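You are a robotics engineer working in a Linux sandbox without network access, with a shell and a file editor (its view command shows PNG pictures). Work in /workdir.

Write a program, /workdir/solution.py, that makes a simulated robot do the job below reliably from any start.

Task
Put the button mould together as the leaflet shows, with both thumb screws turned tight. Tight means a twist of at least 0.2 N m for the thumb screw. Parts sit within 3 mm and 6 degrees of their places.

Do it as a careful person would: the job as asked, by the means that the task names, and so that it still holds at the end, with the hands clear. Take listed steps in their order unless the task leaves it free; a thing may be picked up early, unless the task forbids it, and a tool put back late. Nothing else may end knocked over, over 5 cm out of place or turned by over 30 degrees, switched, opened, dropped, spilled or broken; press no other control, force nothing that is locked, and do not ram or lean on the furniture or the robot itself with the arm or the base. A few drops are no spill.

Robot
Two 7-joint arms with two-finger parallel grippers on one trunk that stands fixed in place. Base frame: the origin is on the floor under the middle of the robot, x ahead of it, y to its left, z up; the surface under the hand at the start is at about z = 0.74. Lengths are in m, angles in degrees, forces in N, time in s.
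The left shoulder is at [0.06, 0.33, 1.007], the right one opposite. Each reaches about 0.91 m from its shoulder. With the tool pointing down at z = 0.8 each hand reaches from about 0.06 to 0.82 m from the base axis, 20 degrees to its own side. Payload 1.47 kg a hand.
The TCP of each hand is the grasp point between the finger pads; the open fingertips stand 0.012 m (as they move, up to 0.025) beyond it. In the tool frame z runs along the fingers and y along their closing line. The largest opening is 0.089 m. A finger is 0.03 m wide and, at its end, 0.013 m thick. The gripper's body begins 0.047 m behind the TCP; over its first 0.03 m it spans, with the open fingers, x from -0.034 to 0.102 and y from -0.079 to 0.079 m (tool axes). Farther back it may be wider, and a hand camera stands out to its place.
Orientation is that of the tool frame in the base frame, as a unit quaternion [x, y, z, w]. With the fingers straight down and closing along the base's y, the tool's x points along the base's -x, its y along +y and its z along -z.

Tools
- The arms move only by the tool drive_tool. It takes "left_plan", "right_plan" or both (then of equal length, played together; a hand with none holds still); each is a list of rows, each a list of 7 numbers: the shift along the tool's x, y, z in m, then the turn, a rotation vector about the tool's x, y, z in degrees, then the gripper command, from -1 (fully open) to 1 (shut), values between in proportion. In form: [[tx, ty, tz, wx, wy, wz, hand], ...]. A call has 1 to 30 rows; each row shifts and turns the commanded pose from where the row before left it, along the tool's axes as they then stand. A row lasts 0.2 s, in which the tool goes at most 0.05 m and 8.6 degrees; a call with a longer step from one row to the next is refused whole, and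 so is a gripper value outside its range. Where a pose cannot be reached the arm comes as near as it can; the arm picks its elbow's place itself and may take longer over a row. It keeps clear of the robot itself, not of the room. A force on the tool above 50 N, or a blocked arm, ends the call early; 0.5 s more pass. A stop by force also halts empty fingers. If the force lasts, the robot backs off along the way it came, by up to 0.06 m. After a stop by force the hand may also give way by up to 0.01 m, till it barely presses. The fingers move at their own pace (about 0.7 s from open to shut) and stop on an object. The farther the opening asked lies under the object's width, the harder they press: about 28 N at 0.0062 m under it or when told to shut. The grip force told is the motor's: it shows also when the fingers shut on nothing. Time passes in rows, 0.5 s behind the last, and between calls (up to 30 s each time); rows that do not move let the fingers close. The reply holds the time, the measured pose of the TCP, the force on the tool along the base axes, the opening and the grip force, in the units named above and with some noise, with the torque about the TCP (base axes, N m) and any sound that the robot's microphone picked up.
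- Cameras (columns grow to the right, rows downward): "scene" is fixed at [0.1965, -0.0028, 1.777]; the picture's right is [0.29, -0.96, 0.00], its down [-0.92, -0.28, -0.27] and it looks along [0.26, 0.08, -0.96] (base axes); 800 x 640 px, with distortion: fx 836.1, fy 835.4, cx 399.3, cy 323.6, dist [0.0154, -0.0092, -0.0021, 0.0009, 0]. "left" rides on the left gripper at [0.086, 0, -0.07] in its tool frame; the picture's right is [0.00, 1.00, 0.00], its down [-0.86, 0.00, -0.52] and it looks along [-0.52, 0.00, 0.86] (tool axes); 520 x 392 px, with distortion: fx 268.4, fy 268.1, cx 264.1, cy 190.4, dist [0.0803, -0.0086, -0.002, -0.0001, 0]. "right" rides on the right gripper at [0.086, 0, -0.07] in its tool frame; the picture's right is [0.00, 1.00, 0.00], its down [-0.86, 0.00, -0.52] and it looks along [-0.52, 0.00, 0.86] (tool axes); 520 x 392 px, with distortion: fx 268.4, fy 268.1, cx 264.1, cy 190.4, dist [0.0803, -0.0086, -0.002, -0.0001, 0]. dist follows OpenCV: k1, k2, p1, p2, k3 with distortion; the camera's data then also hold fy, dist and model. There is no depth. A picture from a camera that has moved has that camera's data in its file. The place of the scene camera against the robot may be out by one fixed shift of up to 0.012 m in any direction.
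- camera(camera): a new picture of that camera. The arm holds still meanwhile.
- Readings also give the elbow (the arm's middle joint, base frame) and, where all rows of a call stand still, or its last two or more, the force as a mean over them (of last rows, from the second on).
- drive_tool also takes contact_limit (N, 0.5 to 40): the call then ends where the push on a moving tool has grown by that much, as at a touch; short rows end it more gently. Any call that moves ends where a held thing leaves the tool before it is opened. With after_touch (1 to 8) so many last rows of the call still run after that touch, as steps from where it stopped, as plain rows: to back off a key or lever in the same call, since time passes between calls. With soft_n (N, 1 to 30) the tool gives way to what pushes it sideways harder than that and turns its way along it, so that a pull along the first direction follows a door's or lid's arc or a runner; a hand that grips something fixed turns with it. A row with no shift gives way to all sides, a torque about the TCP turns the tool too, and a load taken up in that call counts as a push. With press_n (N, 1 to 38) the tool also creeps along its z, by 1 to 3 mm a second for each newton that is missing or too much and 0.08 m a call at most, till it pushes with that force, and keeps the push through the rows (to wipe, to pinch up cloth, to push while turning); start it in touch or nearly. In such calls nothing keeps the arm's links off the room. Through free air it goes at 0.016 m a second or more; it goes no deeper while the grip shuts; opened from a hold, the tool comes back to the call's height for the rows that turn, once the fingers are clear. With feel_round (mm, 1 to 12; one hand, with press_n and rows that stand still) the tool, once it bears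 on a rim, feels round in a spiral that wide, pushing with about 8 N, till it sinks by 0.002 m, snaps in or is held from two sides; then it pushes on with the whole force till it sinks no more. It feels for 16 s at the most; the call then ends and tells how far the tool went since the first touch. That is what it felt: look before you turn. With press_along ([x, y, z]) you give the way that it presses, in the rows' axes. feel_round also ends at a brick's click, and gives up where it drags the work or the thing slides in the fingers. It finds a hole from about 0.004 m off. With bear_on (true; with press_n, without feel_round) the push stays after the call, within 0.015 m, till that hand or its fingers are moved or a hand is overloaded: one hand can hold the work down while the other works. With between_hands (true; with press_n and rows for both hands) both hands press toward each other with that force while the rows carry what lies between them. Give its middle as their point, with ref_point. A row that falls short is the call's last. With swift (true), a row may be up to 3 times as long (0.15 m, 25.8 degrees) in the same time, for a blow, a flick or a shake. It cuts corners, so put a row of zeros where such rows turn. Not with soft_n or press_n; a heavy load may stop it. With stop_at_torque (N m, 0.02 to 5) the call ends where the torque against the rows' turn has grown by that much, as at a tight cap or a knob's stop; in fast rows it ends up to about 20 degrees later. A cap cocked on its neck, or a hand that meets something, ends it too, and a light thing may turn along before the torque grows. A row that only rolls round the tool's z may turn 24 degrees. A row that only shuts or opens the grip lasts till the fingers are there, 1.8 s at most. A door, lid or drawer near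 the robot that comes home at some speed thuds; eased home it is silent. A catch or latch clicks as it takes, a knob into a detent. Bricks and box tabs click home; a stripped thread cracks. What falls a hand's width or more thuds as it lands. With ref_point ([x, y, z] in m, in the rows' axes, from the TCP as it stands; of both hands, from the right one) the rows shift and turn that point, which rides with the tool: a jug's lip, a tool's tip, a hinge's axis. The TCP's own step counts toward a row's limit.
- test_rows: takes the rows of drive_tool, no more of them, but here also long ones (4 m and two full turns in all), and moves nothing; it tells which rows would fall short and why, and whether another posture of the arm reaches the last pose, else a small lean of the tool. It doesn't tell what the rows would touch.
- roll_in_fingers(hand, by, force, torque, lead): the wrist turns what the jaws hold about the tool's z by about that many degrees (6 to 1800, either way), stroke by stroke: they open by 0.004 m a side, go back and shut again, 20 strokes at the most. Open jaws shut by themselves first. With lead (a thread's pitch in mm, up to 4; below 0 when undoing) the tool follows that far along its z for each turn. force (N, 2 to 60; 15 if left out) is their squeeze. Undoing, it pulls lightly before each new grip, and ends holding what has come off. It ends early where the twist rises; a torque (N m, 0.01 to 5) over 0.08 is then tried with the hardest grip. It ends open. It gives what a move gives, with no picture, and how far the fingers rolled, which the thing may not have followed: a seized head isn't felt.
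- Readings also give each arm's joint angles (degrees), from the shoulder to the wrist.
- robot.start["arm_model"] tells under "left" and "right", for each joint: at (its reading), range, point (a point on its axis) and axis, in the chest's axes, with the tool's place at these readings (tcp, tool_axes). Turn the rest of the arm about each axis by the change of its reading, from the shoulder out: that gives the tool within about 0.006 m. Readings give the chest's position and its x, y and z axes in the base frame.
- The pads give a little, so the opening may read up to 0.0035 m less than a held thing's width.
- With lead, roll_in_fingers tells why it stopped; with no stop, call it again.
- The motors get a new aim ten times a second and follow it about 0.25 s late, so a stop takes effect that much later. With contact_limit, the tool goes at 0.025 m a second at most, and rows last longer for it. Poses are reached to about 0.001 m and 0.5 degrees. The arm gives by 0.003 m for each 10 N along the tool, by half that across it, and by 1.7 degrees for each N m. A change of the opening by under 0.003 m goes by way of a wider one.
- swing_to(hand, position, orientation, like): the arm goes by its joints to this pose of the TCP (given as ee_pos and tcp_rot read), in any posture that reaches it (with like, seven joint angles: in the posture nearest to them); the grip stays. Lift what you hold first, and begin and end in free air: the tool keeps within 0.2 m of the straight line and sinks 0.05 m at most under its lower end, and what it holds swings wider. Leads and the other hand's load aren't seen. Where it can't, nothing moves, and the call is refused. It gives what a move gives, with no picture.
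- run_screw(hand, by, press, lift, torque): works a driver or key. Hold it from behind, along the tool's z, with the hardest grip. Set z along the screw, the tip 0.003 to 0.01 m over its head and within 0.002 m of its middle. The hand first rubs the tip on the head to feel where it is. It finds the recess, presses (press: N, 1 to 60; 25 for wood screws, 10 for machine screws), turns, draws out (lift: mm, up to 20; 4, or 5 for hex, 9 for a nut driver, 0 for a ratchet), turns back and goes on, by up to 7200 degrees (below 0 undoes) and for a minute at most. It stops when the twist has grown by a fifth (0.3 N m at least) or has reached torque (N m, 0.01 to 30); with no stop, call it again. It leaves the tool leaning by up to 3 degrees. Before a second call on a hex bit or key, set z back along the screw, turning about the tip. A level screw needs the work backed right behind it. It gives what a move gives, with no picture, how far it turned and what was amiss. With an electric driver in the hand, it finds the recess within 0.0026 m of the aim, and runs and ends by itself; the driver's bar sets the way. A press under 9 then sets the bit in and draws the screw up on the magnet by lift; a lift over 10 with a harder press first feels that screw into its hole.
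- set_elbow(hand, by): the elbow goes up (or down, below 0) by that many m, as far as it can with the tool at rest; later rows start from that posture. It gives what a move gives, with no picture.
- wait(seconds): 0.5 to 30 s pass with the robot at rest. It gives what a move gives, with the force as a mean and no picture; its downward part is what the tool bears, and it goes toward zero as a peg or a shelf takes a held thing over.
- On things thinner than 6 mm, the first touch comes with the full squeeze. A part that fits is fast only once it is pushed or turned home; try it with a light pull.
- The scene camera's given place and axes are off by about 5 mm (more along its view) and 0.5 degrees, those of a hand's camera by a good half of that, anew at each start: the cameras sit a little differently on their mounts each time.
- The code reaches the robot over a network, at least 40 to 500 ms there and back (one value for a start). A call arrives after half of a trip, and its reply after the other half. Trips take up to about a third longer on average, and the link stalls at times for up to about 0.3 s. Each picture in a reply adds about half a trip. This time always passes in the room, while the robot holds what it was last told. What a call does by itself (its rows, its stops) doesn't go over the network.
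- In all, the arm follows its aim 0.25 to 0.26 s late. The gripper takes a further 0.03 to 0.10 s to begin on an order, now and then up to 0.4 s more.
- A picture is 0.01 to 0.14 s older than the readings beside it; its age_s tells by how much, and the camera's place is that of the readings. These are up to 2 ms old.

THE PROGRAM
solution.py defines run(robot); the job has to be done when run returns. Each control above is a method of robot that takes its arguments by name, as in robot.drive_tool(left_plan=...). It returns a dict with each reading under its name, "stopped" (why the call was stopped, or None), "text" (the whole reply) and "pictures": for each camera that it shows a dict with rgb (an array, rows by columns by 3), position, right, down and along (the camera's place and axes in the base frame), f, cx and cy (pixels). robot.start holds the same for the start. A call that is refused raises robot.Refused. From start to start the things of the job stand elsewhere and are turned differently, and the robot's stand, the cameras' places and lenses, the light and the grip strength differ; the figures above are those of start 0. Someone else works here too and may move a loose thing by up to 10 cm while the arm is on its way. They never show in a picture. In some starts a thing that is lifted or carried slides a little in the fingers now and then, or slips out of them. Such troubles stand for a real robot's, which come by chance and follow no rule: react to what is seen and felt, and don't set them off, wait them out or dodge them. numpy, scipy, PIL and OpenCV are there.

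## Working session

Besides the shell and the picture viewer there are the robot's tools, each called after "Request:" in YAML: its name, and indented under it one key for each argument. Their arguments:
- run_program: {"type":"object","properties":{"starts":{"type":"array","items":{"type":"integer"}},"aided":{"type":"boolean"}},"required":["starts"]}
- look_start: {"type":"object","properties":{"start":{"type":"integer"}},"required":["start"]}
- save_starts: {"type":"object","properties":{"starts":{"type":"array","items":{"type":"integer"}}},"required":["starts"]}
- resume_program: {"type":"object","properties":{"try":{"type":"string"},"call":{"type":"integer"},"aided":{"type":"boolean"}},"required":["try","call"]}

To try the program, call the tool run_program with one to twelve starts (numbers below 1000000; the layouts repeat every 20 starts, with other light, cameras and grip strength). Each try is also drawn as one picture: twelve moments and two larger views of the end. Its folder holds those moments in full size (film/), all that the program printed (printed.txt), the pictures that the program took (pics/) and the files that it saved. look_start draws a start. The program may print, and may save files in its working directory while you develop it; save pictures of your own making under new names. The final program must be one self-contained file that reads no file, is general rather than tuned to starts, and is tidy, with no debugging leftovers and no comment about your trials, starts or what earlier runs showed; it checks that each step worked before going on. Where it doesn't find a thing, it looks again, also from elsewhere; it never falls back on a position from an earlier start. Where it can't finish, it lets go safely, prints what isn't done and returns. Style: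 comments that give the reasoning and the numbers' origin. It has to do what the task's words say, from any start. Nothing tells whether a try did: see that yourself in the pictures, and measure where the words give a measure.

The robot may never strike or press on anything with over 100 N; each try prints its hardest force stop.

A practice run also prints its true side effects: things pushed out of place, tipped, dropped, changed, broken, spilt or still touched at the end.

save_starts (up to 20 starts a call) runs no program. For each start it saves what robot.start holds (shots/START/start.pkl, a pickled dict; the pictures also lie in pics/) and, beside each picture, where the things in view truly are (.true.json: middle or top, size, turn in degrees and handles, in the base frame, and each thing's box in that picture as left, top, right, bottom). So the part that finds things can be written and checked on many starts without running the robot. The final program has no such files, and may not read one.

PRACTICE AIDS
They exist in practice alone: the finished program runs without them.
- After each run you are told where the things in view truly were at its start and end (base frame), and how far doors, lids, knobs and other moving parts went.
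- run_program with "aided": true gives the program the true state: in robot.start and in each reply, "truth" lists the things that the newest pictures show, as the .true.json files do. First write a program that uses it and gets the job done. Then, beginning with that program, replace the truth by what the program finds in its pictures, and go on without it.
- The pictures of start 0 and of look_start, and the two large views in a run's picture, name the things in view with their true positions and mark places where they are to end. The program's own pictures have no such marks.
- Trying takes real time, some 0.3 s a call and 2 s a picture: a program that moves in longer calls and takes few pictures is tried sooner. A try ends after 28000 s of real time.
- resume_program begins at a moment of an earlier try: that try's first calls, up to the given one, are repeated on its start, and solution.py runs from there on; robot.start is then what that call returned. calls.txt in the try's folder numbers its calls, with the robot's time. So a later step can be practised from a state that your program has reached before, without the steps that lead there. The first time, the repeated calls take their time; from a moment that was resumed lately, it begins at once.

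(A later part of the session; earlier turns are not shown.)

Request:
run_program:
  starts: [40,41,43,44,45,47,48,50,53,57,58,59]
  aided: true

```text
start 40: the program ran to its end; ended at 452 s after 219 calls; force stops 0; side effects: none; picture: runs/015_start40/film.png
truly, at the start (base frame, m): guide pillar middle [0.437, 0.333, 0.778], turned 88.0 degrees; copper core middle [0.345, 0.411, 0.773], turned 32.0 degrees; die spring middle [0.567, 0.367, 0.751], turned -17.0 degrees; guide pillar middle [0.436, 0.286, 0.778], turned 88.0 degrees; copper core middle [0.476, 0.418, 0.773], turned 136.0 degrees; die spring middle [0.341, 0.059, 0.751], turned -76.0 degrees; guide pillar middle [0.434, 0.239, 0.778], turned 88.0 degrees; copper core middle [0.565, 0.304, 0.773], turned 81.0 degrees; die spring middle [0.573, 0.195, 0.751], turned -153.0 degrees; guide pillar middle [0.433, 0.192, 0.778], turned 88.0 degrees; copper core middle [0.54, 0.133, 0.773], turned 44.0 degrees; die spring middle [0.328, 0.281, 0.751], turned 146.0 degrees; brass locating pin middle [0.569, 0.005, 0.771], turned 85.0 degrees; stripper plate middle [0.432, -0.311, 0.777], turned -118.0 degrees; thumb screw middle [0.353, 0.189, 0.75], turned -53.0 degrees; thumb screw middle [0.605, -0.181, 0.75], turned 10.0 degrees
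truly, at the end (base frame, m): guide pillar middle [0.437, 0.333, 0.778], turned 88.0 degrees; copper core middle [0.416, 0.021, 0.793], turned -48.0 degrees; die spring middle [0.567, 0.367, 0.751], turned -17.0 degrees; guide pillar middle [0.436, 0.286, 0.778], turned 88.0 degrees; copper core middle [0.476, 0.418, 0.773], turned 136.0 degrees; die spring middle [0.341, 0.059, 0.751], turned -76.0 degrees; guide pillar middle [0.434, 0.239, 0.778], turned 88.0 degrees; copper core middle [0.464, -0.04, 0.793], turned 36.0 degrees; die spring middle [0.573, 0.195, 0.751], turned -153.0 degrees; guide pillar middle [0.433, 0.192, 0.778], turned 88.0 degrees; copper core middle [0.464, 0.022, 0.793], turned 29.0 degrees; die spring middle [0.328, 0.281, 0.751], turned 146.0 degrees; brass locating pin middle [0.569, 0.005, 0.771], turned 85.0 degrees; stripper plate middle [0.432, -0.311, 0.777], turned -118.0 degrees; thumb screw middle [0.353, 0.189, 0.75], turned -53.0 degrees; thumb screw middle [0.605, -0.181, 0.75], turned 10.0 degrees
drops {('pillar', 3): 0.89, ('spring', 4): 0.6, ('screw', 2): 0.93}
While fitting core 4: the fingers met something on their way round the core.
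While fitting core 4: the fingers met something on their way round the core.
While fitting core 4: the fingers met something on their way round the core.
While fitting core 4: the fingers met something on their way round the core.
While fitting core 4: the fingers met something on their way round the core.
Not done: fitting core 4, fitting locating pin 1, fitting pillar 1, fitting pillar 2, fitting pillar 3, fitting pillar 4, fitting spring 1, fitting spring 2, fitting spring 3, fitting spring 4, fitting the stripper plate, fitting thumb screw 1, fitting thumb screw 2, tightening screw 1, tightening screw 2, trying screw 1 again, the final check.
calls 219 sim 452.2 real 819 cpu 155

start 41: the program ran to its end; ended at 1183 s after 551 calls; force stops 0; side effects: none; picture: runs/015_start41/film.png
truly, at the start (base frame, m): guide pillar middle [0.541, 0.341, 0.778], turned 87.0 degrees; copper core middle [0.464, 0.185, 0.773], turned 124.0 degrees; die spring middle [0.466, 0.357, 0.751], turned 153.0 degrees; guide pillar middle [0.538, 0.294, 0.778], turned 87.0 degrees; copper core middle [0.446, 0.087, 0.773], turned 91.0 degrees; die spring middle [0.656, 0.203, 0.751], turned 144.0 degrees; guide pillar middle [0.535, 0.247, 0.778], turned 87.0 degrees; copper core middle [0.664, 0.123, 0.773], turned -140.0 degrees; die spring middle [0.445, 0.252, 0.751], turned -113.0 degrees; guide pillar middle [0.533, 0.2, 0.778], turned 87.0 degrees; copper core middle [0.6, -0.154, 0.773], turned 32.0 degrees; die spring middle [0.807, 0.398, 0.751], turned 117.0 degrees; brass locating pin middle [0.679, -0.076, 0.771], turned 92.0 degrees; stripper plate middle [0.515, -0.295, 0.777], turned -62.0 degrees; thumb screw middle [0.673, -0.221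, 0.75], turned 4.0 degrees; thumb screw middle [0.428, 0.008, 0.75], turned -26.0 degrees
truly, at the end (base frame, m): guide pillar middle [0.5, -0.076, 0.798], turned 31.0 degrees; copper core middle [0.516, 0.021, 0.793], turned 107.0 degrees; guide pillar middle [0.5, 0.056, 0.798], turned 60.0 degrees; copper core middle [0.516, -0.041, 0.793], turned -56.0 degrees; guide pillar middle [0.58, -0.076, 0.798], turned 75.0 degrees; copper core middle [0.564, 0.021, 0.793], turned -155.0 degrees; guide pillar middle [0.58, 0.056, 0.798], turned 15.0 degrees; copper core middle [0.564, -0.041, 0.793], turned 47.0 degrees; brass locating pin middle [0.496, -0.01, 0.791], turned 146.0 degrees; stripper plate middle [0.54, -0.011, 0.824], turned -90.0 degrees; thumb screw middle [0.54, -0.076, 0.812], turned 130.0 degrees; thumb screw middle [0.54, 0.056, 0.812], turned 122.0 degrees; plate rest middle [0.515, -0.295, 0.747], turned -62.0 degrees; parts block middle [0.565, 0.27, 0.749], turned -93.0 degrees
drops {('pin', 1): 0.97, ('spring', 3): 0.52, ('plate', 1): 0.97}
While fitting core 1: a swing of the left arm was stopped: stopped (left hand): the held thing left the tool; the commanded pose is now the measured one.
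While fitting locating pin 1: test drop of the pin.
While fitting spring 3: test drop of the spring.
While fitting the stripper plate: test drop of the plate.
The mould is assembled and both screws are tight.
calls 551 sim 1183.2 real 2113 cpu 209

start 43: the program ran to its end; ended at 1231 s after 566 calls; force stops 0; side effects: none; picture: runs/015_start43/film.png
truly, at the start (base frame, m): guide pillar middle [0.346, 0.293, 0.778], turned 99.0 degrees; copper core middle [0.523, 0.363, 0.773], turned 64.0 degrees; die spring middle [0.479, 0.301, 0.751], turned -170.0 degrees; guide pillar middle [0.353, 0.247, 0.778], turned 99.0 degrees; copper core middle [0.591, 0.048, 0.773], turned -56.0 degrees; die spring middle [0.625, 0.339, 0.751], turned 50.0 degrees; guide pillar middle [0.36, 0.201, 0.778], turned 99.0 degrees; copper core middle [0.292, -0.107, 0.773], turned -179.0 degrees; die spring middle [0.538, 0.096, 0.751], turned 112.0 degrees; guide pillar middle [0.367, 0.154, 0.778], turned 99.0 degrees; copper core middle [0.598, -0.041, 0.773], turned 155.0 degrees; brass locating pin middle [0.535, -0.103, 0.771], turned 86.0 degrees; stripper plate middle [0.357, -0.316, 0.777], turned -89.0 degrees; thumb screw middle [0.581, 0.143, 0.75], turned 180.0 degrees; thumb screw middle [0.514, 0.179, 0.75], turned -33.0 degrees; mould block middle [0.401, -0.01, 0.76], turned -90.0 degrees
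truly, at the end (base frame, m): guide pillar middle [0.35, -0.076, 0.798], turned 13.0 degrees; copper core middle [0.366, -0.041, 0.793], turned 17.0 degrees; die spring middle [0.43, -0.076, 0.791], turned -138.0 degrees; guide pillar middle [0.35, 0.056, 0.798], turned 60.0 degrees; copper core middle [0.367, 0.021, 0.793], turned -56.0 degrees; die spring middle [0.35, -0.075, 0.791], turned -10.0 degrees; guide pillar middle [0.43, -0.076, 0.798], turned 77.0 degrees; copper core middle [0.414, 0.021, 0.793], turned -177.0 degrees; guide pillar middle [0.43, 0.056, 0.798], turned 32.0 degrees; copper core middle [0.414, -0.041, 0.793], turned 166.0 degrees; die spring middle [0.351, 0.056, 0.791], turned 122.0 degrees; brass locating pin middle [0.346, -0.01, 0.791], turned 135.0 degrees; stripper plate middle [0.39, -0.01, 0.824], turned -90.0 degrees; thumb screw middle [0.39, -0.076, 0.812], turned -123.0 degrees; thumb screw middle [0.39, 0.056, 0.812], turned 63.0 degrees; parts block middle [0.385, 0.227, 0.749], turned -81.0 degrees
drops {('core', 2): 0.67, ('spring', 2): 0.44, ('plate', 1): 0.49}
While fitting core 2: test drop of the core.
While fitting pillar 4: the fingers met something on their way round the pillar.
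While fitting spring 2: test drop of the spring.
While fitting the stripper plate: test drop of the plate.
The mould is assembled and both screws are tight.
calls 566 sim 1230.9 real 2090 cpu 184

start 44: the program ran to its end; ended at 1172 s after 563 calls; force stops 0; side effects: none; picture: runs/015_start44/film.png
truly, at the start (base frame, m): guide pillar middle [0.533, 0.292, 0.778], turned 84.0 degrees; copper core middle [0.686, 0.225, 0.773], turned 46.0 degrees; die spring middle [0.695, 0.084, 0.751], turned -24.0 degrees; guide pillar middle [0.528, 0.245, 0.778], turned 84.0 degrees; copper core middle [0.676, 0.167, 0.773], turned -171.0 degrees; die spring middle [0.559, 0.357, 0.751], turned -33.0 degrees; guide pillar middle [0.524, 0.199, 0.778], turned 84.0 degrees; copper core middle [0.664, 0.287, 0.773], turned -37.0 degrees; die spring middle [0.607, 0.375, 0.751], turned -163.0 degrees; guide pillar middle [0.519, 0.152, 0.778], turned 84.0 degrees; copper core middle [0.763, 0.0, 0.773], turned -103.0 degrees; die spring middle [0.455, 0.386, 0.751], turned 61.0 degrees; brass locating pin middle [0.678, -0.13, 0.771], turned 93.0 degrees; stripper plate middle [0.558, -0.315, 0.777], turned -66.0 degrees; thumb screw middle [0.442, 0.189, 0.75], turned -32.0 degrees; thumb screw middle [0.494, -0.157, 0.75], turned -63.0 degrees
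truly, at the end (base frame, m): guide pillar middle [0.5, 0.056, 0.798], turned 60.0 degrees; copper core middle [0.516, 0.021, 0.793], turned 16.0 degrees; die spring middle [0.695, 0.084, 0.751], turned -24.0 degrees; guide pillar middle [0.58, -0.076, 0.798], turned 57.0 degrees; copper core middle [0.564, 0.021, 0.793], turned 174.0 degrees; guide pillar middle [0.523, 0.116, 0.746], turned -87.0 degrees; copper core middle [0.516, -0.041, 0.793], turned -67.0 degrees; die spring middle [0.607, 0.375, 0.751], turned -163.0 degrees; guide pillar middle [0.58, 0.056, 0.798], turned 15.0 degrees; copper core middle [0.564, -0.041, 0.793], turned -103.0 degrees; die spring middle [0.455, 0.386, 0.751], turned 61.0 degrees; brass locating pin middle [0.496, -0.01, 0.791], turned 135.0 degrees; stripper plate middle [0.558, -0.315, 0.777], turned -66.0 degrees; thumb screw middle [0.442, 0.189, 0.75], turned -32.0 degrees; thumb screw middle [0.494, -0.157, 0.75], turned -63.0 degrees; plate rest middle [0.558, -0.315, 0.747], turned -66.0 degrees
drops {('pin', 1): 0.96, ('spring', 1): 0.68, ('screw', 2): 0.42}
While fitting locating pin 1: test drop of the pin.
While fitting pillar 2: a swing of the left arm was stopped: stopped (left hand): the held thing left the tool; the commanded pose is now the measured one.
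While fitting pillar 4: no pillar was found.
While fitting pillar 4: no pillar was found.
While fitting pillar 4: no pillar was found.
While fitting pillar 4: no pillar was found.
While fitting pillar 4: no pillar was found.
Not done: fitting pillar 4, fitting spring 1, fitting spring 2, fitting spring 3, fitting spring 4, fitting the stripper plate, fitting thumb screw 1, fitting thumb screw 2, tightening screw 1, tightening screw 2, trying screw 1 again, the final check.
calls 563 sim 1172.4 real 2115 cpu 540

start 45: the program ran to its end; ended at 1254 s after 518 calls; force stops 0; side effects: none; picture: runs/015_start45/film.png
truly, at the start (base frame, m): guide pillar middle [0.322, 0.38, 0.778], turned 90.0 degrees; copper core middle [0.306, 0.173, 0.773], turned -124.0 degrees; die spring middle [0.462, 0.217, 0.751], turned 164.0 degrees; guide pillar middle [0.322, 0.333, 0.778], turned 90.0 degrees; copper core middle [0.46, 0.313, 0.773], turned 99.0 degrees; die spring middle [0.368, 0.17, 0.751], turned -140.0 degrees; guide pillar middle [0.322, 0.286, 0.778], turned 90.0 degrees; copper core middle [0.262, 0.264, 0.773], turned 122.0 degrees; die spring middle [0.472, 0.158, 0.751], turned 109.0 degrees; guide pillar middle [0.322, 0.239, 0.778], turned 90.0 degrees; copper core middle [0.522, 0.345, 0.773], turned -162.0 degrees; die spring middle [0.246, 0.16, 0.751], turned 54.0 degrees; brass locating pin middle [0.473, 0.021, 0.771], turned 85.0 degrees; stripper plate middle [0.471, -0.169, 0.777], turned -101.0 degrees; thumb screw middle [0.521, 0.181, 0.75], turned 161.0 degrees; thumb screw middle [0.539, 0.021, 0.75], turned 10.0 degrees
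truly, at the end (base frame, m): guide pillar middle [0.3, -0.026, 0.798], turned 1.0 degrees; copper core middle [0.364, 0.071, 0.793], turned -139.0 degrees; guide pillar middle [0.3, 0.106, 0.798], turned 60.0 degrees; copper core middle [0.316, 0.071, 0.793], turned 54.0 degrees; guide pillar middle [0.38, -0.026, 0.798], turned 45.0 degrees; copper core middle [0.364, 0.009, 0.793], turned 92.0 degrees; guide pillar middle [0.38, 0.106, 0.798], turned -9.0 degrees; copper core middle [0.316, 0.009, 0.793], turned 153.0 degrees; brass locating pin middle [0.296, 0.04, 0.791], turned 30.0 degrees; stripper plate middle [0.339, 0.04, 0.824], turned -90.0 degrees; thumb screw middle [0.34, 0.106, 0.812], turned -44.0 degrees; thumb screw middle [0.34, -0.026, 0.812], turned 22.0 degrees; empty jug shell middle [0.474, -0.552, 0.84], turned -70.0 degrees; tip cushion middle [0.3, -0.535, 0.747], turned 90.0 degrees; centring ring middle [0.305, -0.65, 0.746], turned -60.0 degrees; mould block middle [0.351, 0.04, 0.76], turned -90.0 degrees
drops {('pillar', 1): 0.87, ('spring', 2): 0.51, ('plate', 1): 0.46}
While fitting pillar 1: test drop of the pillar.
While fitting spring 2: test drop of the spring.
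While fitting the stripper plate: test drop of the plate.
The mould is assembled and both screws are tight.
calls 518 sim 1253.9 real 2055 cpu 168

start 47: the program ran to its end; ended at 1164 s after 501 calls; force stops 0; side effects: none; picture: runs/015_start47/film.png
truly, at the start (base frame, m): guide pillar middle [0.353, 0.337, 0.778], turned 90.0 degrees; copper core middle [0.29, 0.236, 0.773], turned 61.0 degrees; die spring middle [0.517, 0.321, 0.751], turned 47.0 degrees; guide pillar middle [0.353, 0.29, 0.778], turned 90.0 degrees; copper core middle [0.566, 0.304, 0.773], turned 117.0 degrees; die spring middle [0.36, 0.14, 0.751], turned 82.0 degrees; guide pillar middle [0.353, 0.243, 0.778], turned 90.0 degrees; copper core middle [0.474, 0.149, 0.773], turned -175.0 degrees; die spring middle [0.525, 0.152, 0.751], turned -175.0 degrees; guide pillar middle [0.352, 0.196, 0.778], turned 90.0 degrees; copper core middle [0.61, 0.106, 0.773], turned -137.0 degrees; die spring middle [0.557, 0.206, 0.751], turned -43.0 degrees; brass locating pin middle [0.52, 0.009, 0.771], turned 96.0 degrees; stripper plate middle [0.507, -0.241, 0.777], turned -71.0 degrees; thumb screw middle [0.488, 0.241, 0.75], turned 23.0 degrees; thumb screw middle [0.581, -0.057, 0.75], turned -7.0 degrees
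truly, at the end (base frame, m): guide pillar middle [0.35, -0.076, 0.798], turned 37.0 degrees; copper core middle [0.366, 0.021, 0.793], turned 75.0 degrees; die spring middle [0.35, -0.076, 0.791], turned -13.0 degrees; guide pillar middle [0.35, 0.056, 0.798], turned 45.0 degrees; copper core middle [0.366, -0.041, 0.793], turned 72.0 degrees; die spring middle [0.43, 0.056, 0.791], turned 54.0 degrees; guide pillar middle [0.43, -0.076, 0.798], turned 57.0 degrees; copper core middle [0.414, 0.022, 0.793], turned 169.0 degrees; guide pillar middle [0.43, 0.056, 0.798], turned 59.0 degrees; copper core middle [0.414, -0.04, 0.793], turned -167.0 degrees; brass locating pin middle [0.346, -0.009, 0.791], turned 33.0 degrees; stripper plate middle [0.39, -0.01, 0.824], turned -90.0 degrees; thumb screw middle [0.39, 0.056, 0.812], turned 61.0 degrees; thumb screw middle [0.39, -0.076, 0.812], turned -4.0 degrees; parts block middle [0.381, 0.267, 0.749], turned -90.0 degrees; tip cushion middle [0.35, -0.585, 0.747], turned 90.0 degrees
drops {('pin', 1): 0.74, ('spring', 1): 0.77, ('screw', 2): 0.53}
While fitting locating pin 1: test drop of the pin.
While fitting spring 1: test drop of the spring.
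While fitting thumb screw 2: test drop of the screw.
The mould is assembled and both screws are tight.
calls 501 sim 1163.8 real 2031 cpu 167

start 48: the program ran to its end; ended at 1676 s after 634 calls; force stops 0; side effects: none; picture: runs/015_start48/film.png
truly, at the start (base frame, m): guide pillar middle [0.394, 0.39, 0.778], turned 93.0 degrees; copper core middle [0.522, 0.279, 0.773], turned -112.0 degrees; die spring middle [0.62, 0.378, 0.751], turned -48.0 degrees; guide pillar middle [0.396, 0.343, 0.778], turned 93.0 degrees; copper core middle [0.634, 0.081, 0.773], turned 78.0 degrees; die spring middle [0.415, 0.509, 0.751], turned 147.0 degrees; guide pillar middle [0.399, 0.296, 0.778], turned 93.0 degrees; copper core middle [0.327, 0.205, 0.773], turned -6.0 degrees; die spring middle [0.327, 0.379, 0.751], turned 155.0 degrees; guide pillar middle [0.401, 0.249, 0.778], turned 93.0 degrees; copper core middle [0.619, 0.222, 0.773], turned -71.0 degrees; die spring middle [0.562, 0.229, 0.751], turned 86.0 degrees; brass locating pin middle [0.573, 0.047, 0.771], turned 85.0 degrees; stripper plate middle [0.467, -0.186, 0.777], turned -59.0 degrees; thumb screw middle [0.611, 0.16, 0.75], turned -85.0 degrees; thumb screw middle [0.658, 0.005, 0.75], turned -143.0 degrees
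truly, at the end (base frame, m): guide pillar middle [0.4, 0.024, 0.798], turned 41.0 degrees; copper core middle [0.416, 0.121, 0.793], turned -98.0 degrees; die spring middle [0.48, 0.024, 0.791], turned -63.0 degrees; guide pillar middle [0.4, 0.156, 0.798], turned 60.0 degrees; copper core middle [0.464, 0.059, 0.793], turned 62.0 degrees; guide pillar middle [0.48, 0.024, 0.798], turned 77.0 degrees; copper core middle [0.464, 0.121, 0.793], turned -6.0 degrees; die spring middle [0.4, 0.024, 0.791], turned 116.0 degrees; guide pillar middle [0.48, 0.156, 0.798], turned 78.0 degrees; copper core middle [0.416, 0.059, 0.793], turned -177.0 degrees; brass locating pin middle [0.396, 0.09, 0.791], turned 29.0 degrees; stripper plate middle [0.44, 0.09, 0.824], turned -90.0 degrees; thumb screw middle [0.44, 0.156, 0.812], turned 79.0 degrees; thumb screw middle [0.44, 0.024, 0.812], turned -14.0 degrees; tip cushion middle [0.4, -0.485, 0.747], turned 90.0 degrees; parts block middle [0.426, 0.322, 0.749], turned -87.0 degrees
drops {('pin', 1): 0.47, ('spring', 1): 0.97, ('plate', 1): 0.62}
While fitting locating pin 1: test drop of the pin.
While fitting spring 1: test drop of the spring.
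While fitting spring 1: neither hand gets near enough for a close look.
While fitting spring 2: a swing of the left arm was stopped: stopped (left hand): the held thing left the tool; the commanded pose is now the measured one.
While fitting spring 2: the spring is not seen where it was.
While fitting spring 2: a swing of the left arm was stopped: stopped (left hand): the held thing left the tool; the commanded pose is now the measured one.
While fitting the stripper plate: test drop of the plate.
The mould is assembled and both screws are tight.
calls 633 sim 1675.9 real 2766 cpu 269

start 50: the program ran to its end; ended at 977 s after 417 calls; force stops 0; side effects: none; picture: runs/015_start50/film.png
truly, at the start (base frame, m): guide pillar middle [0.552, 0.314, 0.778], turned 112.0 degrees; copper core middle [0.799, 0.271, 0.773], turned 43.0 degrees; die spring middle [0.742, 0.419, 0.751], turned 18.0 degrees; guide pillar middle [0.569, 0.27, 0.778], turned 112.0 degrees; copper core middle [0.443, 0.392, 0.773], turned 62.0 degrees; die spring middle [0.774, 0.219, 0.751], turned 37.0 degrees; guide pillar middle [0.586, 0.226, 0.778], turned 112.0 degrees; copper core middle [0.626, 0.423, 0.773], turned 115.0 degrees; die spring middle [0.681, 0.413, 0.751], turned -6.0 degrees; guide pillar middle [0.604, 0.183, 0.778], turned 112.0 degrees; copper core middle [0.487, 0.207, 0.773], turned 152.0 degrees; die spring middle [0.445, 0.286, 0.751], turned -138.0 degrees; brass locating pin middle [0.667, 0.041, 0.771], turned 91.0 degrees; stripper plate middle [0.662, -0.291, 0.777], turned -60.0 degrees; thumb screw middle [0.737, 0.112, 0.75], turned -167.0 degrees; thumb screw middle [0.433, 0.101, 0.75], turned -16.0 degrees
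truly, at the end (base frame, m): guide pillar middle [0.537, 0.347, 0.759], turned -124.0 degrees; copper core middle [0.564, -0.04, 0.793], turned 13.0 degrees; die spring middle [0.742, 0.419, 0.751], turned 18.0 degrees; guide pillar middle [0.5, 0.056, 0.798], turned 90.0 degrees; copper core middle [0.516, 0.021, 0.793], turned -58.0 degrees; die spring middle [0.774, 0.219, 0.751], turned 37.0 degrees; guide pillar middle [0.58, -0.076, 0.798], turned 91.0 degrees; copper core middle [0.516, -0.041, 0.793], turned 55.0 degrees; die spring middle [0.681, 0.413, 0.751], turned -6.0 degrees; guide pillar middle [0.58, 0.056, 0.798], turned 90.0 degrees; copper core middle [0.564, 0.022, 0.793], turned 137.0 degrees; die spring middle [0.445, 0.286, 0.751], turned -138.0 degrees; brass locating pin middle [0.496, -0.01, 0.791], turned 105.0 degrees; stripper plate middle [0.662, -0.291, 0.777], turned -60.0 degrees; thumb screw middle [0.737, 0.112, 0.75], turned -167.0 degrees; thumb screw middle [0.433, 0.101, 0.75], turned -16.0 degrees
drops {('pillar', 4): 0.78, ('spring', 3): 0.92, ('plate', 1): 0.53}
While fitting pillar 4: test drop of the pillar.
While fitting pillar 4: no pillar was found.
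While fitting pillar 4: no pillar was found.
While fitting pillar 4: no pillar was found.
While fitting pillar 4: no pillar was found.
Not done: fitting pillar 4, fitting spring 1, fitting spring 2, fitting spring 3, fitting spring 4, fitting the stripper plate, fitting thumb screw 1, fitting thumb screw 2, tightening screw 1, tightening screw 2, trying screw 1 again, the final check.
calls 417 sim 976.6 real 1727 cpu 379

start 53: the program ran to its end; ended at 1132 s after 493 calls; force stops 0; side effects: none; picture: runs/015_start53/film.png
truly, at the start (base frame, m): guide pillar middle [0.401, 0.274, 0.778], turned 92.0 degrees; copper core middle [0.557, 0.262, 0.773], turned -98.0 degrees; die spring middle [0.33, 0.229, 0.751], turned -104.0 degrees; guide pillar middle [0.403, 0.227, 0.778], turned 92.0 degrees; copper core middle [0.637, 0.241, 0.773], turned 168.0 degrees; die spring middle [0.538, 0.167, 0.751], turned -108.0 degrees; guide pillar middle [0.404, 0.18, 0.778], turned 92.0 degrees; copper core middle [0.615, 0.345, 0.773], turned 114.0 degrees; die spring middle [0.681, 0.326, 0.751], turned 56.0 degrees; guide pillar middle [0.405, 0.133, 0.778], turned 92.0 degrees; copper core middle [0.56, 0.374, 0.773], turned -21.0 degrees; die spring middle [0.41, 0.385, 0.751], turned -156.0 degrees; brass locating pin middle [0.578, 0.021, 0.771], turned 100.0 degrees; stripper plate middle [0.544, -0.28, 0.777], turned -100.0 degrees; thumb screw middle [0.32, 0.122, 0.749], turned 156.0 degrees; thumb screw middle [0.335, -0.074, 0.75], turned -2.0 degrees
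truly, at the end (base frame, m): guide pillar middle [0.4, -0.076, 0.798], turned 43.0 degrees; copper core middle [0.464, 0.021, 0.793], turned -128.0 degrees; guide pillar middle [0.4, 0.056, 0.798], turned 61.0 degrees; copper core middle [0.464, -0.041, 0.793], turned 137.0 degrees; guide pillar middle [0.48, -0.076, 0.798], turned 75.0 degrees; copper core middle [0.416, 0.021, 0.793], turned 69.0 degrees; guide pillar middle [0.48, 0.056, 0.798], turned 35.0 degrees; copper core middle [0.416, -0.04, 0.793], turned -81.0 degrees; brass locating pin middle [0.396, -0.01, 0.791], turned 45.0 degrees; stripper plate middle [0.44, -0.01, 0.824], turned -90.0 degrees; thumb screw middle [0.44, 0.056, 0.812], turned 70.0 degrees; thumb screw middle [0.44, -0.076, 0.812], turned 171.0 degrees; parts block middle [0.431, 0.204, 0.749], turned -89.0 degrees; tip cushion middle [0.4, -0.585, 0.747], turned 90.0 degrees; empty jug shell middle [0.574, -0.602, 0.84], turned -70.0 degrees; plate rest middle [0.544, -0.28, 0.747], turned -100.0 degrees
drops {('pillar', 1): 0.58, ('spring', 2): 0.63, ('plate', 1): 0.69}
While fitting pillar 1: test drop of the pillar.
While fitting spring 2: test drop of the spring.
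While fitting the stripper plate: test drop of the plate.
The mould is assembled and both screws are tight.
calls 493 sim 1131.8 real 1930 cpu 153

start 57: the program ran to its end; ended at 1080 s after 508 calls; force stops 0; side effects: none; picture: runs/015_start57/film.png
truly, at the start (base frame, m): guide pillar middle [0.368, 0.364, 0.778], turned 77.0 degrees; copper core middle [0.645, 0.393, 0.773], turned -98.0 degrees; die spring middle [0.255, 0.408, 0.751], turned -107.0 degrees; guide pillar middle [0.357, 0.318, 0.778], turned 77.0 degrees; copper core middle [0.567, 0.308, 0.773], turned 171.0 degrees; die spring middle [0.412, 0.424, 0.751], turned -94.0 degrees; guide pillar middle [0.346, 0.272, 0.778], turned 77.0 degrees; copper core middle [0.461, 0.147, 0.773], turned -163.0 degrees; die spring middle [0.489, 0.309, 0.751], turned 15.0 degrees; guide pillar middle [0.336, 0.227, 0.778], turned 77.0 degrees; copper core middle [0.484, 0.223, 0.773], turned 91.0 degrees; die spring middle [0.245, 0.081, 0.751], turned 161.0 degrees; brass locating pin middle [0.487, -0.045, 0.771], turned 85.0 degrees; stripper plate middle [0.427, -0.277, 0.777], turned -56.0 degrees; thumb screw middle [0.26, 0.247, 0.75], turned -9.0 degrees; thumb screw middle [0.259, 0.144, 0.75], turned -88.0 degrees
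truly, at the end (base frame, m): guide pillar middle [0.3, -0.076, 0.798], turned 2.0 degrees; copper core middle [0.316, -0.041, 0.793], turned -171.0 degrees; guide pillar middle [0.3, 0.056, 0.798], turned 30.0 degrees; copper core middle [0.316, 0.021, 0.793], turned 114.0 degrees; die spring middle [0.299, -0.075, 0.791], turned -154.0 degrees; guide pillar middle [0.38, -0.076, 0.798], turned 45.0 degrees; copper core middle [0.364, 0.021, 0.793], turned -178.0 degrees; guide pillar middle [0.38, 0.056, 0.798], turned 1.0 degrees; copper core middle [0.364, -0.041, 0.793], turned 60.0 degrees; brass locating pin middle [0.296, -0.01, 0.791], turned 125.0 degrees; stripper plate middle [0.34, -0.01, 0.824], turned -90.0 degrees; thumb screw middle [0.34, -0.076, 0.812], turned 119.0 degrees; thumb screw middle [0.34, 0.056, 0.812], turned 12.0 degrees; empty jug shell middle [0.473, -0.602, 0.84], turned -70.0 degrees; parts block middle [0.379, 0.289, 0.749], turned -103.0 degrees; tip cushion middle [0.3, -0.585, 0.747], turned 90.0 degrees
drops {('core', 3): 0.52, ('spring', 3): 0.81, ('screw', 2): 0.51}
While fitting core 3: test drop of the core.
While fitting spring 3: test drop of the spring.
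While fitting thumb screw 2: test drop of the screw.
The mould is assembled and both screws are tight.
calls 508 sim 1079.9 real 1856 cpu 151

start 58: the program ran to its end; ended at 1346 s after 551 calls; force stops 0; side effects: none; picture: runs/015_start58/film.png
truly, at the start (base frame, m): guide pillar middle [0.431, 0.349, 0.778], turned 92.0 degrees; copper core middle [0.646, 0.191, 0.773], turned -28.0 degrees; die spring middle [0.636, 0.119, 0.751], turned -4.0 degrees; guide pillar middle [0.432, 0.302, 0.778], turned 92.0 degrees; copper core middle [0.682, 0.308, 0.773], turned -34.0 degrees; die spring middle [0.493, 0.136, 0.751], turned 17.0 degrees; guide pillar middle [0.434, 0.255, 0.778], turned 92.0 degrees; copper core middle [0.57, 0.408, 0.773], turned 106.0 degrees; die spring middle [0.618, 0.033, 0.751], turned -170.0 degrees; guide pillar middle [0.435, 0.208, 0.778], turned 92.0 degrees; copper core middle [0.445, 0.127, 0.773], turned 98.0 degrees; die spring middle [0.591, 0.325, 0.751], turned 8.0 degrees; brass locating pin middle [0.568, 0.021, 0.771], turned 90.0 degrees; stripper plate middle [0.491, -0.315, 0.777], turned -96.0 degrees; thumb screw middle [0.358, 0.203, 0.749], turned 153.0 degrees; thumb screw middle [0.641, -0.062, 0.75], turned 148.0 degrees
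truly, at the end (base frame, m): guide pillar middle [0.4, -0.076, 0.798], turned 34.0 degrees; copper core middle [0.464, -0.04, 0.793], turned -58.0 degrees; die spring middle [0.4, 0.056, 0.791], turned -34.0 degrees; guide pillar middle [0.4, 0.056, 0.798], turned 60.0 degrees; copper core middle [0.416, 0.021, 0.793], turned -79.0 degrees; die spring middle [0.48, 0.057, 0.791], turned -87.0 degrees; guide pillar middle [0.48, -0.075, 0.798], turned 75.0 degrees; copper core middle [0.416, -0.041, 0.793], turned 45.0 degrees; guide pillar middle [0.48, 0.056, 0.798], turned 7.0 degrees; copper core middle [0.464, 0.021, 0.793], turned 83.0 degrees; brass locating pin middle [0.396, -0.01, 0.791], turned 105.0 degrees; stripper plate middle [0.44, -0.009, 0.824], turned -90.0 degrees; thumb screw middle [0.44, 0.056, 0.812], turned 115.0 degrees; thumb screw middle [0.44, -0.076, 0.812], turned -29.0 degrees; parts block middle [0.461, 0.28, 0.749], turned -88.0 degrees; tip cushion middle [0.4, -0.585, 0.747], turned 90.0 degrees
drops {('pillar', 1): 0.5, ('spring', 1): 0.96, ('screw', 2): 0.95}
While fitting pillar 1: test drop of the pillar.
While fitting spring 1: test drop of the spring.
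While fitting thumb screw 1: test drop of the screw.
The mould is assembled and both screws are tight.
calls 551 sim 1345.4 real 2122 cpu 168

start 59: the program ran to its end; ended at 1060 s after 521 calls; force stops 0; side effects: none; picture: runs/015_start59/film.png
truly, at the start (base frame, m): guide pillar middle [0.422, 0.33, 0.778], turned 90.0 degrees; copper core middle [0.56, 0.312, 0.773], turned -88.0 degrees; die spring middle [0.35, 0.399, 0.751], turned -146.0 degrees; guide pillar middle [0.422, 0.283, 0.778], turned 90.0 degrees; copper core middle [0.77, 0.191, 0.773], turned -160.0 degrees; die spring middle [0.639, 0.048, 0.751], turned -75.0 degrees; guide pillar middle [0.422, 0.236, 0.778], turned 90.0 degrees; copper core middle [0.337, 0.186, 0.773], turned 75.0 degrees; die spring middle [0.433, 0.125, 0.751], turned -65.0 degrees; guide pillar middle [0.422, 0.189, 0.778], turned 90.0 degrees; copper core middle [0.621, 0.131, 0.773], turned 173.0 degrees; die spring middle [0.649, -0.103, 0.751], turned -90.0 degrees; brass locating pin middle [0.574, -0.007, 0.771], turned 85.0 degrees; stripper plate middle [0.507, -0.234, 0.777], turned -99.0 degrees; thumb screw middle [0.639, -0.158, 0.75], turned 62.0 degrees; thumb screw middle [0.635, 0.258, 0.75], turned -120.0 degrees
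truly, at the end (base frame, m): guide pillar middle [0.4, -0.076, 0.798], turned 30.0 degrees; copper core middle [0.416, 0.021, 0.793], turned -134.0 degrees; guide pillar middle [0.4, 0.056, 0.798], turned 60.0 degrees; copper core middle [0.416, -0.041, 0.793], turned 170.0 degrees; guide pillar middle [0.48, -0.076, 0.798], turned 57.0 degrees; copper core middle [0.464, -0.041, 0.793], turned 44.0 degrees; die spring middle [0.48, 0.056, 0.791], turned -81.0 degrees; guide pillar middle [0.48, 0.056, 0.798], turned 32.0 degrees; copper core middle [0.464, 0.021, 0.793], turned 156.0 degrees; brass locating pin middle [0.396, -0.01, 0.791], turned 120.0 degrees; stripper plate middle [0.44, -0.01, 0.824], turned -90.0 degrees; thumb screw middle [0.44, -0.076, 0.812], turned -56.0 degrees; thumb screw middle [0.44, 0.056, 0.812], turned 101.0 degrees; parts block middle [0.449, 0.26, 0.749], turned -90.0 degrees; tip cushion middle [0.4, -0.585, 0.747], turned 90.0 degrees; empty jug shell middle [0.573, -0.602, 0.84], turned -70.0 degrees
drops {('core', 2): 0.89, ('spring', 3): 0.41, ('screw', 2): 0.46}
While fitting core 2: test drop of the core.
While fitting spring 3: test drop of the spring.
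While fitting thumb screw 2: test drop of the screw.
The mould is assembled and both screws are tight.
calls 521 sim 1059.6 real 1826 cpu 149
```

```bash
cd /workdir; T=runs/015_start40/trace.txt; n=$(grep -n "TROUBLE" $T | head -1 | cut -d: -f1); sed -n "$((n-11)),$((n+4))p" $T | cut -c1-250; grep -B3 TROUBLE $T | grep contact | cut -c1-200; T=runs/015_start43/trace.txt; n=$(grep -n "TROUBLE the fingers" $T | head -1 | cut -d: -f1); sed -n "$((n-11)),$((n+2))p" $T | cut -c1-250; grep -B3 -m1 TROUBLE runs/015_start40/trace.txt | grep camera
```

```text
  #112 drive_tool left t=206.4 [417.4  22.2 928.7] F [-0.1, 0.5, -0.3] o 0.0352 {} |  
NOTE seat core 1 [0.   0.   0.51] 0.0 0.7
NOTE plan core left [(15, 0.9, 49), (15, 0.7, 35)]
  #113 drive_tool left t=209.2 [417.4  21.8 928.7] F [0.7, -0.8, 0.1] o 0.0491 {} |  
  #114 swing_to left t=211.6 [474.5 413.3 931.5] F [-1.2, -0.4, 0.5] o 0.0491 {} |  
  #115 camera left
NOTE check core [475.69 417.4  740.  ] [-0.4  -0.27  0.  ] 0.88
  #116 drive_tool left t=213.5 [474.7 414.  841.4] F [0.0, -0.2, -0.7] o 0.0491 {} |  
  #117 camera left
NOTE check core [475.29 417.12 740.  ] [-0.15  0.95  0.  ] 0.79
  #118 drive_tool left t=216.0 [475.5 403.7 831.1] F [-0.1, 0.4, -0.9] o 0.0491 {'contact_limit': 8} | stopped in row 3 (left hand): the arm was blocked; the commanded pose is now the measured one 
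NOTE TROUBLE the fingers met something on their way round the core
  #119 drive_tool left t=216.8 [475.6 403.8 831.1] F [0.4, -0.5, 0.2] o 0.0491 {} |  
  #120 drive_tool left t=218.4 [475.2 404.  905.9] F [-0.8, -1.0, -0.5] o 0.0491 {} |  
  #121 drive_tool left t=219.6 [475.5 403.7 904.9] F [0.1, 0.3, -0.5] o 0.0888 {} |  
  #122 drive_tool right t=221.2 [ 329.2 -421.1 1080.6] F [-0.3, -0.5, -0.8] o 0.0887 {} |  
  #118 drive_tool left t=216.0 [475.5 403.7 831.1] F [-0.1, 0.4, -0.9] o 0.0491 {'contact_limit': 8} | stopped in row 3 (left hand): the arm was blocked; the commanded pose is now the measured one 
  #142 drive_tool left t=269.1 [474.8 414.2 830.5] F [-0.5, -0.8, 0.6] o 0.0488 {'contact_limit': 8} | stopped in row 2 (left hand): the arm was blocked (forearm on something outside); the commanded p
  #166 drive_tool left t=329.1 [475.6 405.1 831.5] F [0.0, 0.0, -0.1] o 0.0488 {'contact_limit': 8} | stopped in row 3 (left hand): the arm was blocked (forearm on something outside); the commanded po
  #190 drive_tool left t=388.0 [475.4 404.6 831.5] F [0.0, -0.6, 0.2] o 0.0488 {'contact_limit': 8} | stopped in row 3 (left hand): the arm was blocked (forearm on something outside); the commanded po
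  #214 drive_tool left t=444.0 [474.5 415.  831.5] F [0.8, -0.2, 0.6] o 0.0487 {'contact_limit': 8} | stopped in row 2 (left hand): the arm was blocked (forearm on something outside); the commanded po
  #243 drive_tool left t=428.2 [349.2  56.8 940.8] F [-0.2, 0.1, 0.1] o 0.02 {} |  
NOTE seat pillar 1 [0.  0.  0.7] 0.0 0.64
NOTE plan pillar left [(0, 0.3, 34), (0, 0.4, 20)]
  #244 drive_tool left t=430.6 [349.2  56.8 940.9] F [0.1, 0.1, -0.2] o 0.034 {} |  
  #245 swing_to left t=432.2 [346.  292.9 939.9] F [0.1, -0.6, -0.5] o 0.034 {} |  
  #246 camera left
NOTE check pillar [346.39 292.26 740.  ] [-1.06  1.01  0.  ] 0.82
  #247 drive_tool left t=434.0 [344.1 291.9 845.6] F [0.2, 0.4, 0.4] o 0.034 {} |  
  #248 camera left
NOTE check pillar [345.33 293.26 740.  ] [-0.14 -0.42  0.  ] 0.78
  #249 drive_tool left t=436.6 [345.  292.7 808.1] F [0.2, 0.2, 0.3] o 0.034 {'contact_limit': 8} |  
NOTE TROUBLE the fingers met something on their way round the pillar
  #250 drive_tool left t=437.5 [345.2 292.7 808.3] F [-0.1, 0.8, 0.8] o 0.034 {} |  
  #251 drive_tool left t=439.5 [346.5 293.3 904.5] F [-0.2, -0.7, 0.5] o 0.034 {} |  
  #117 camera left
```

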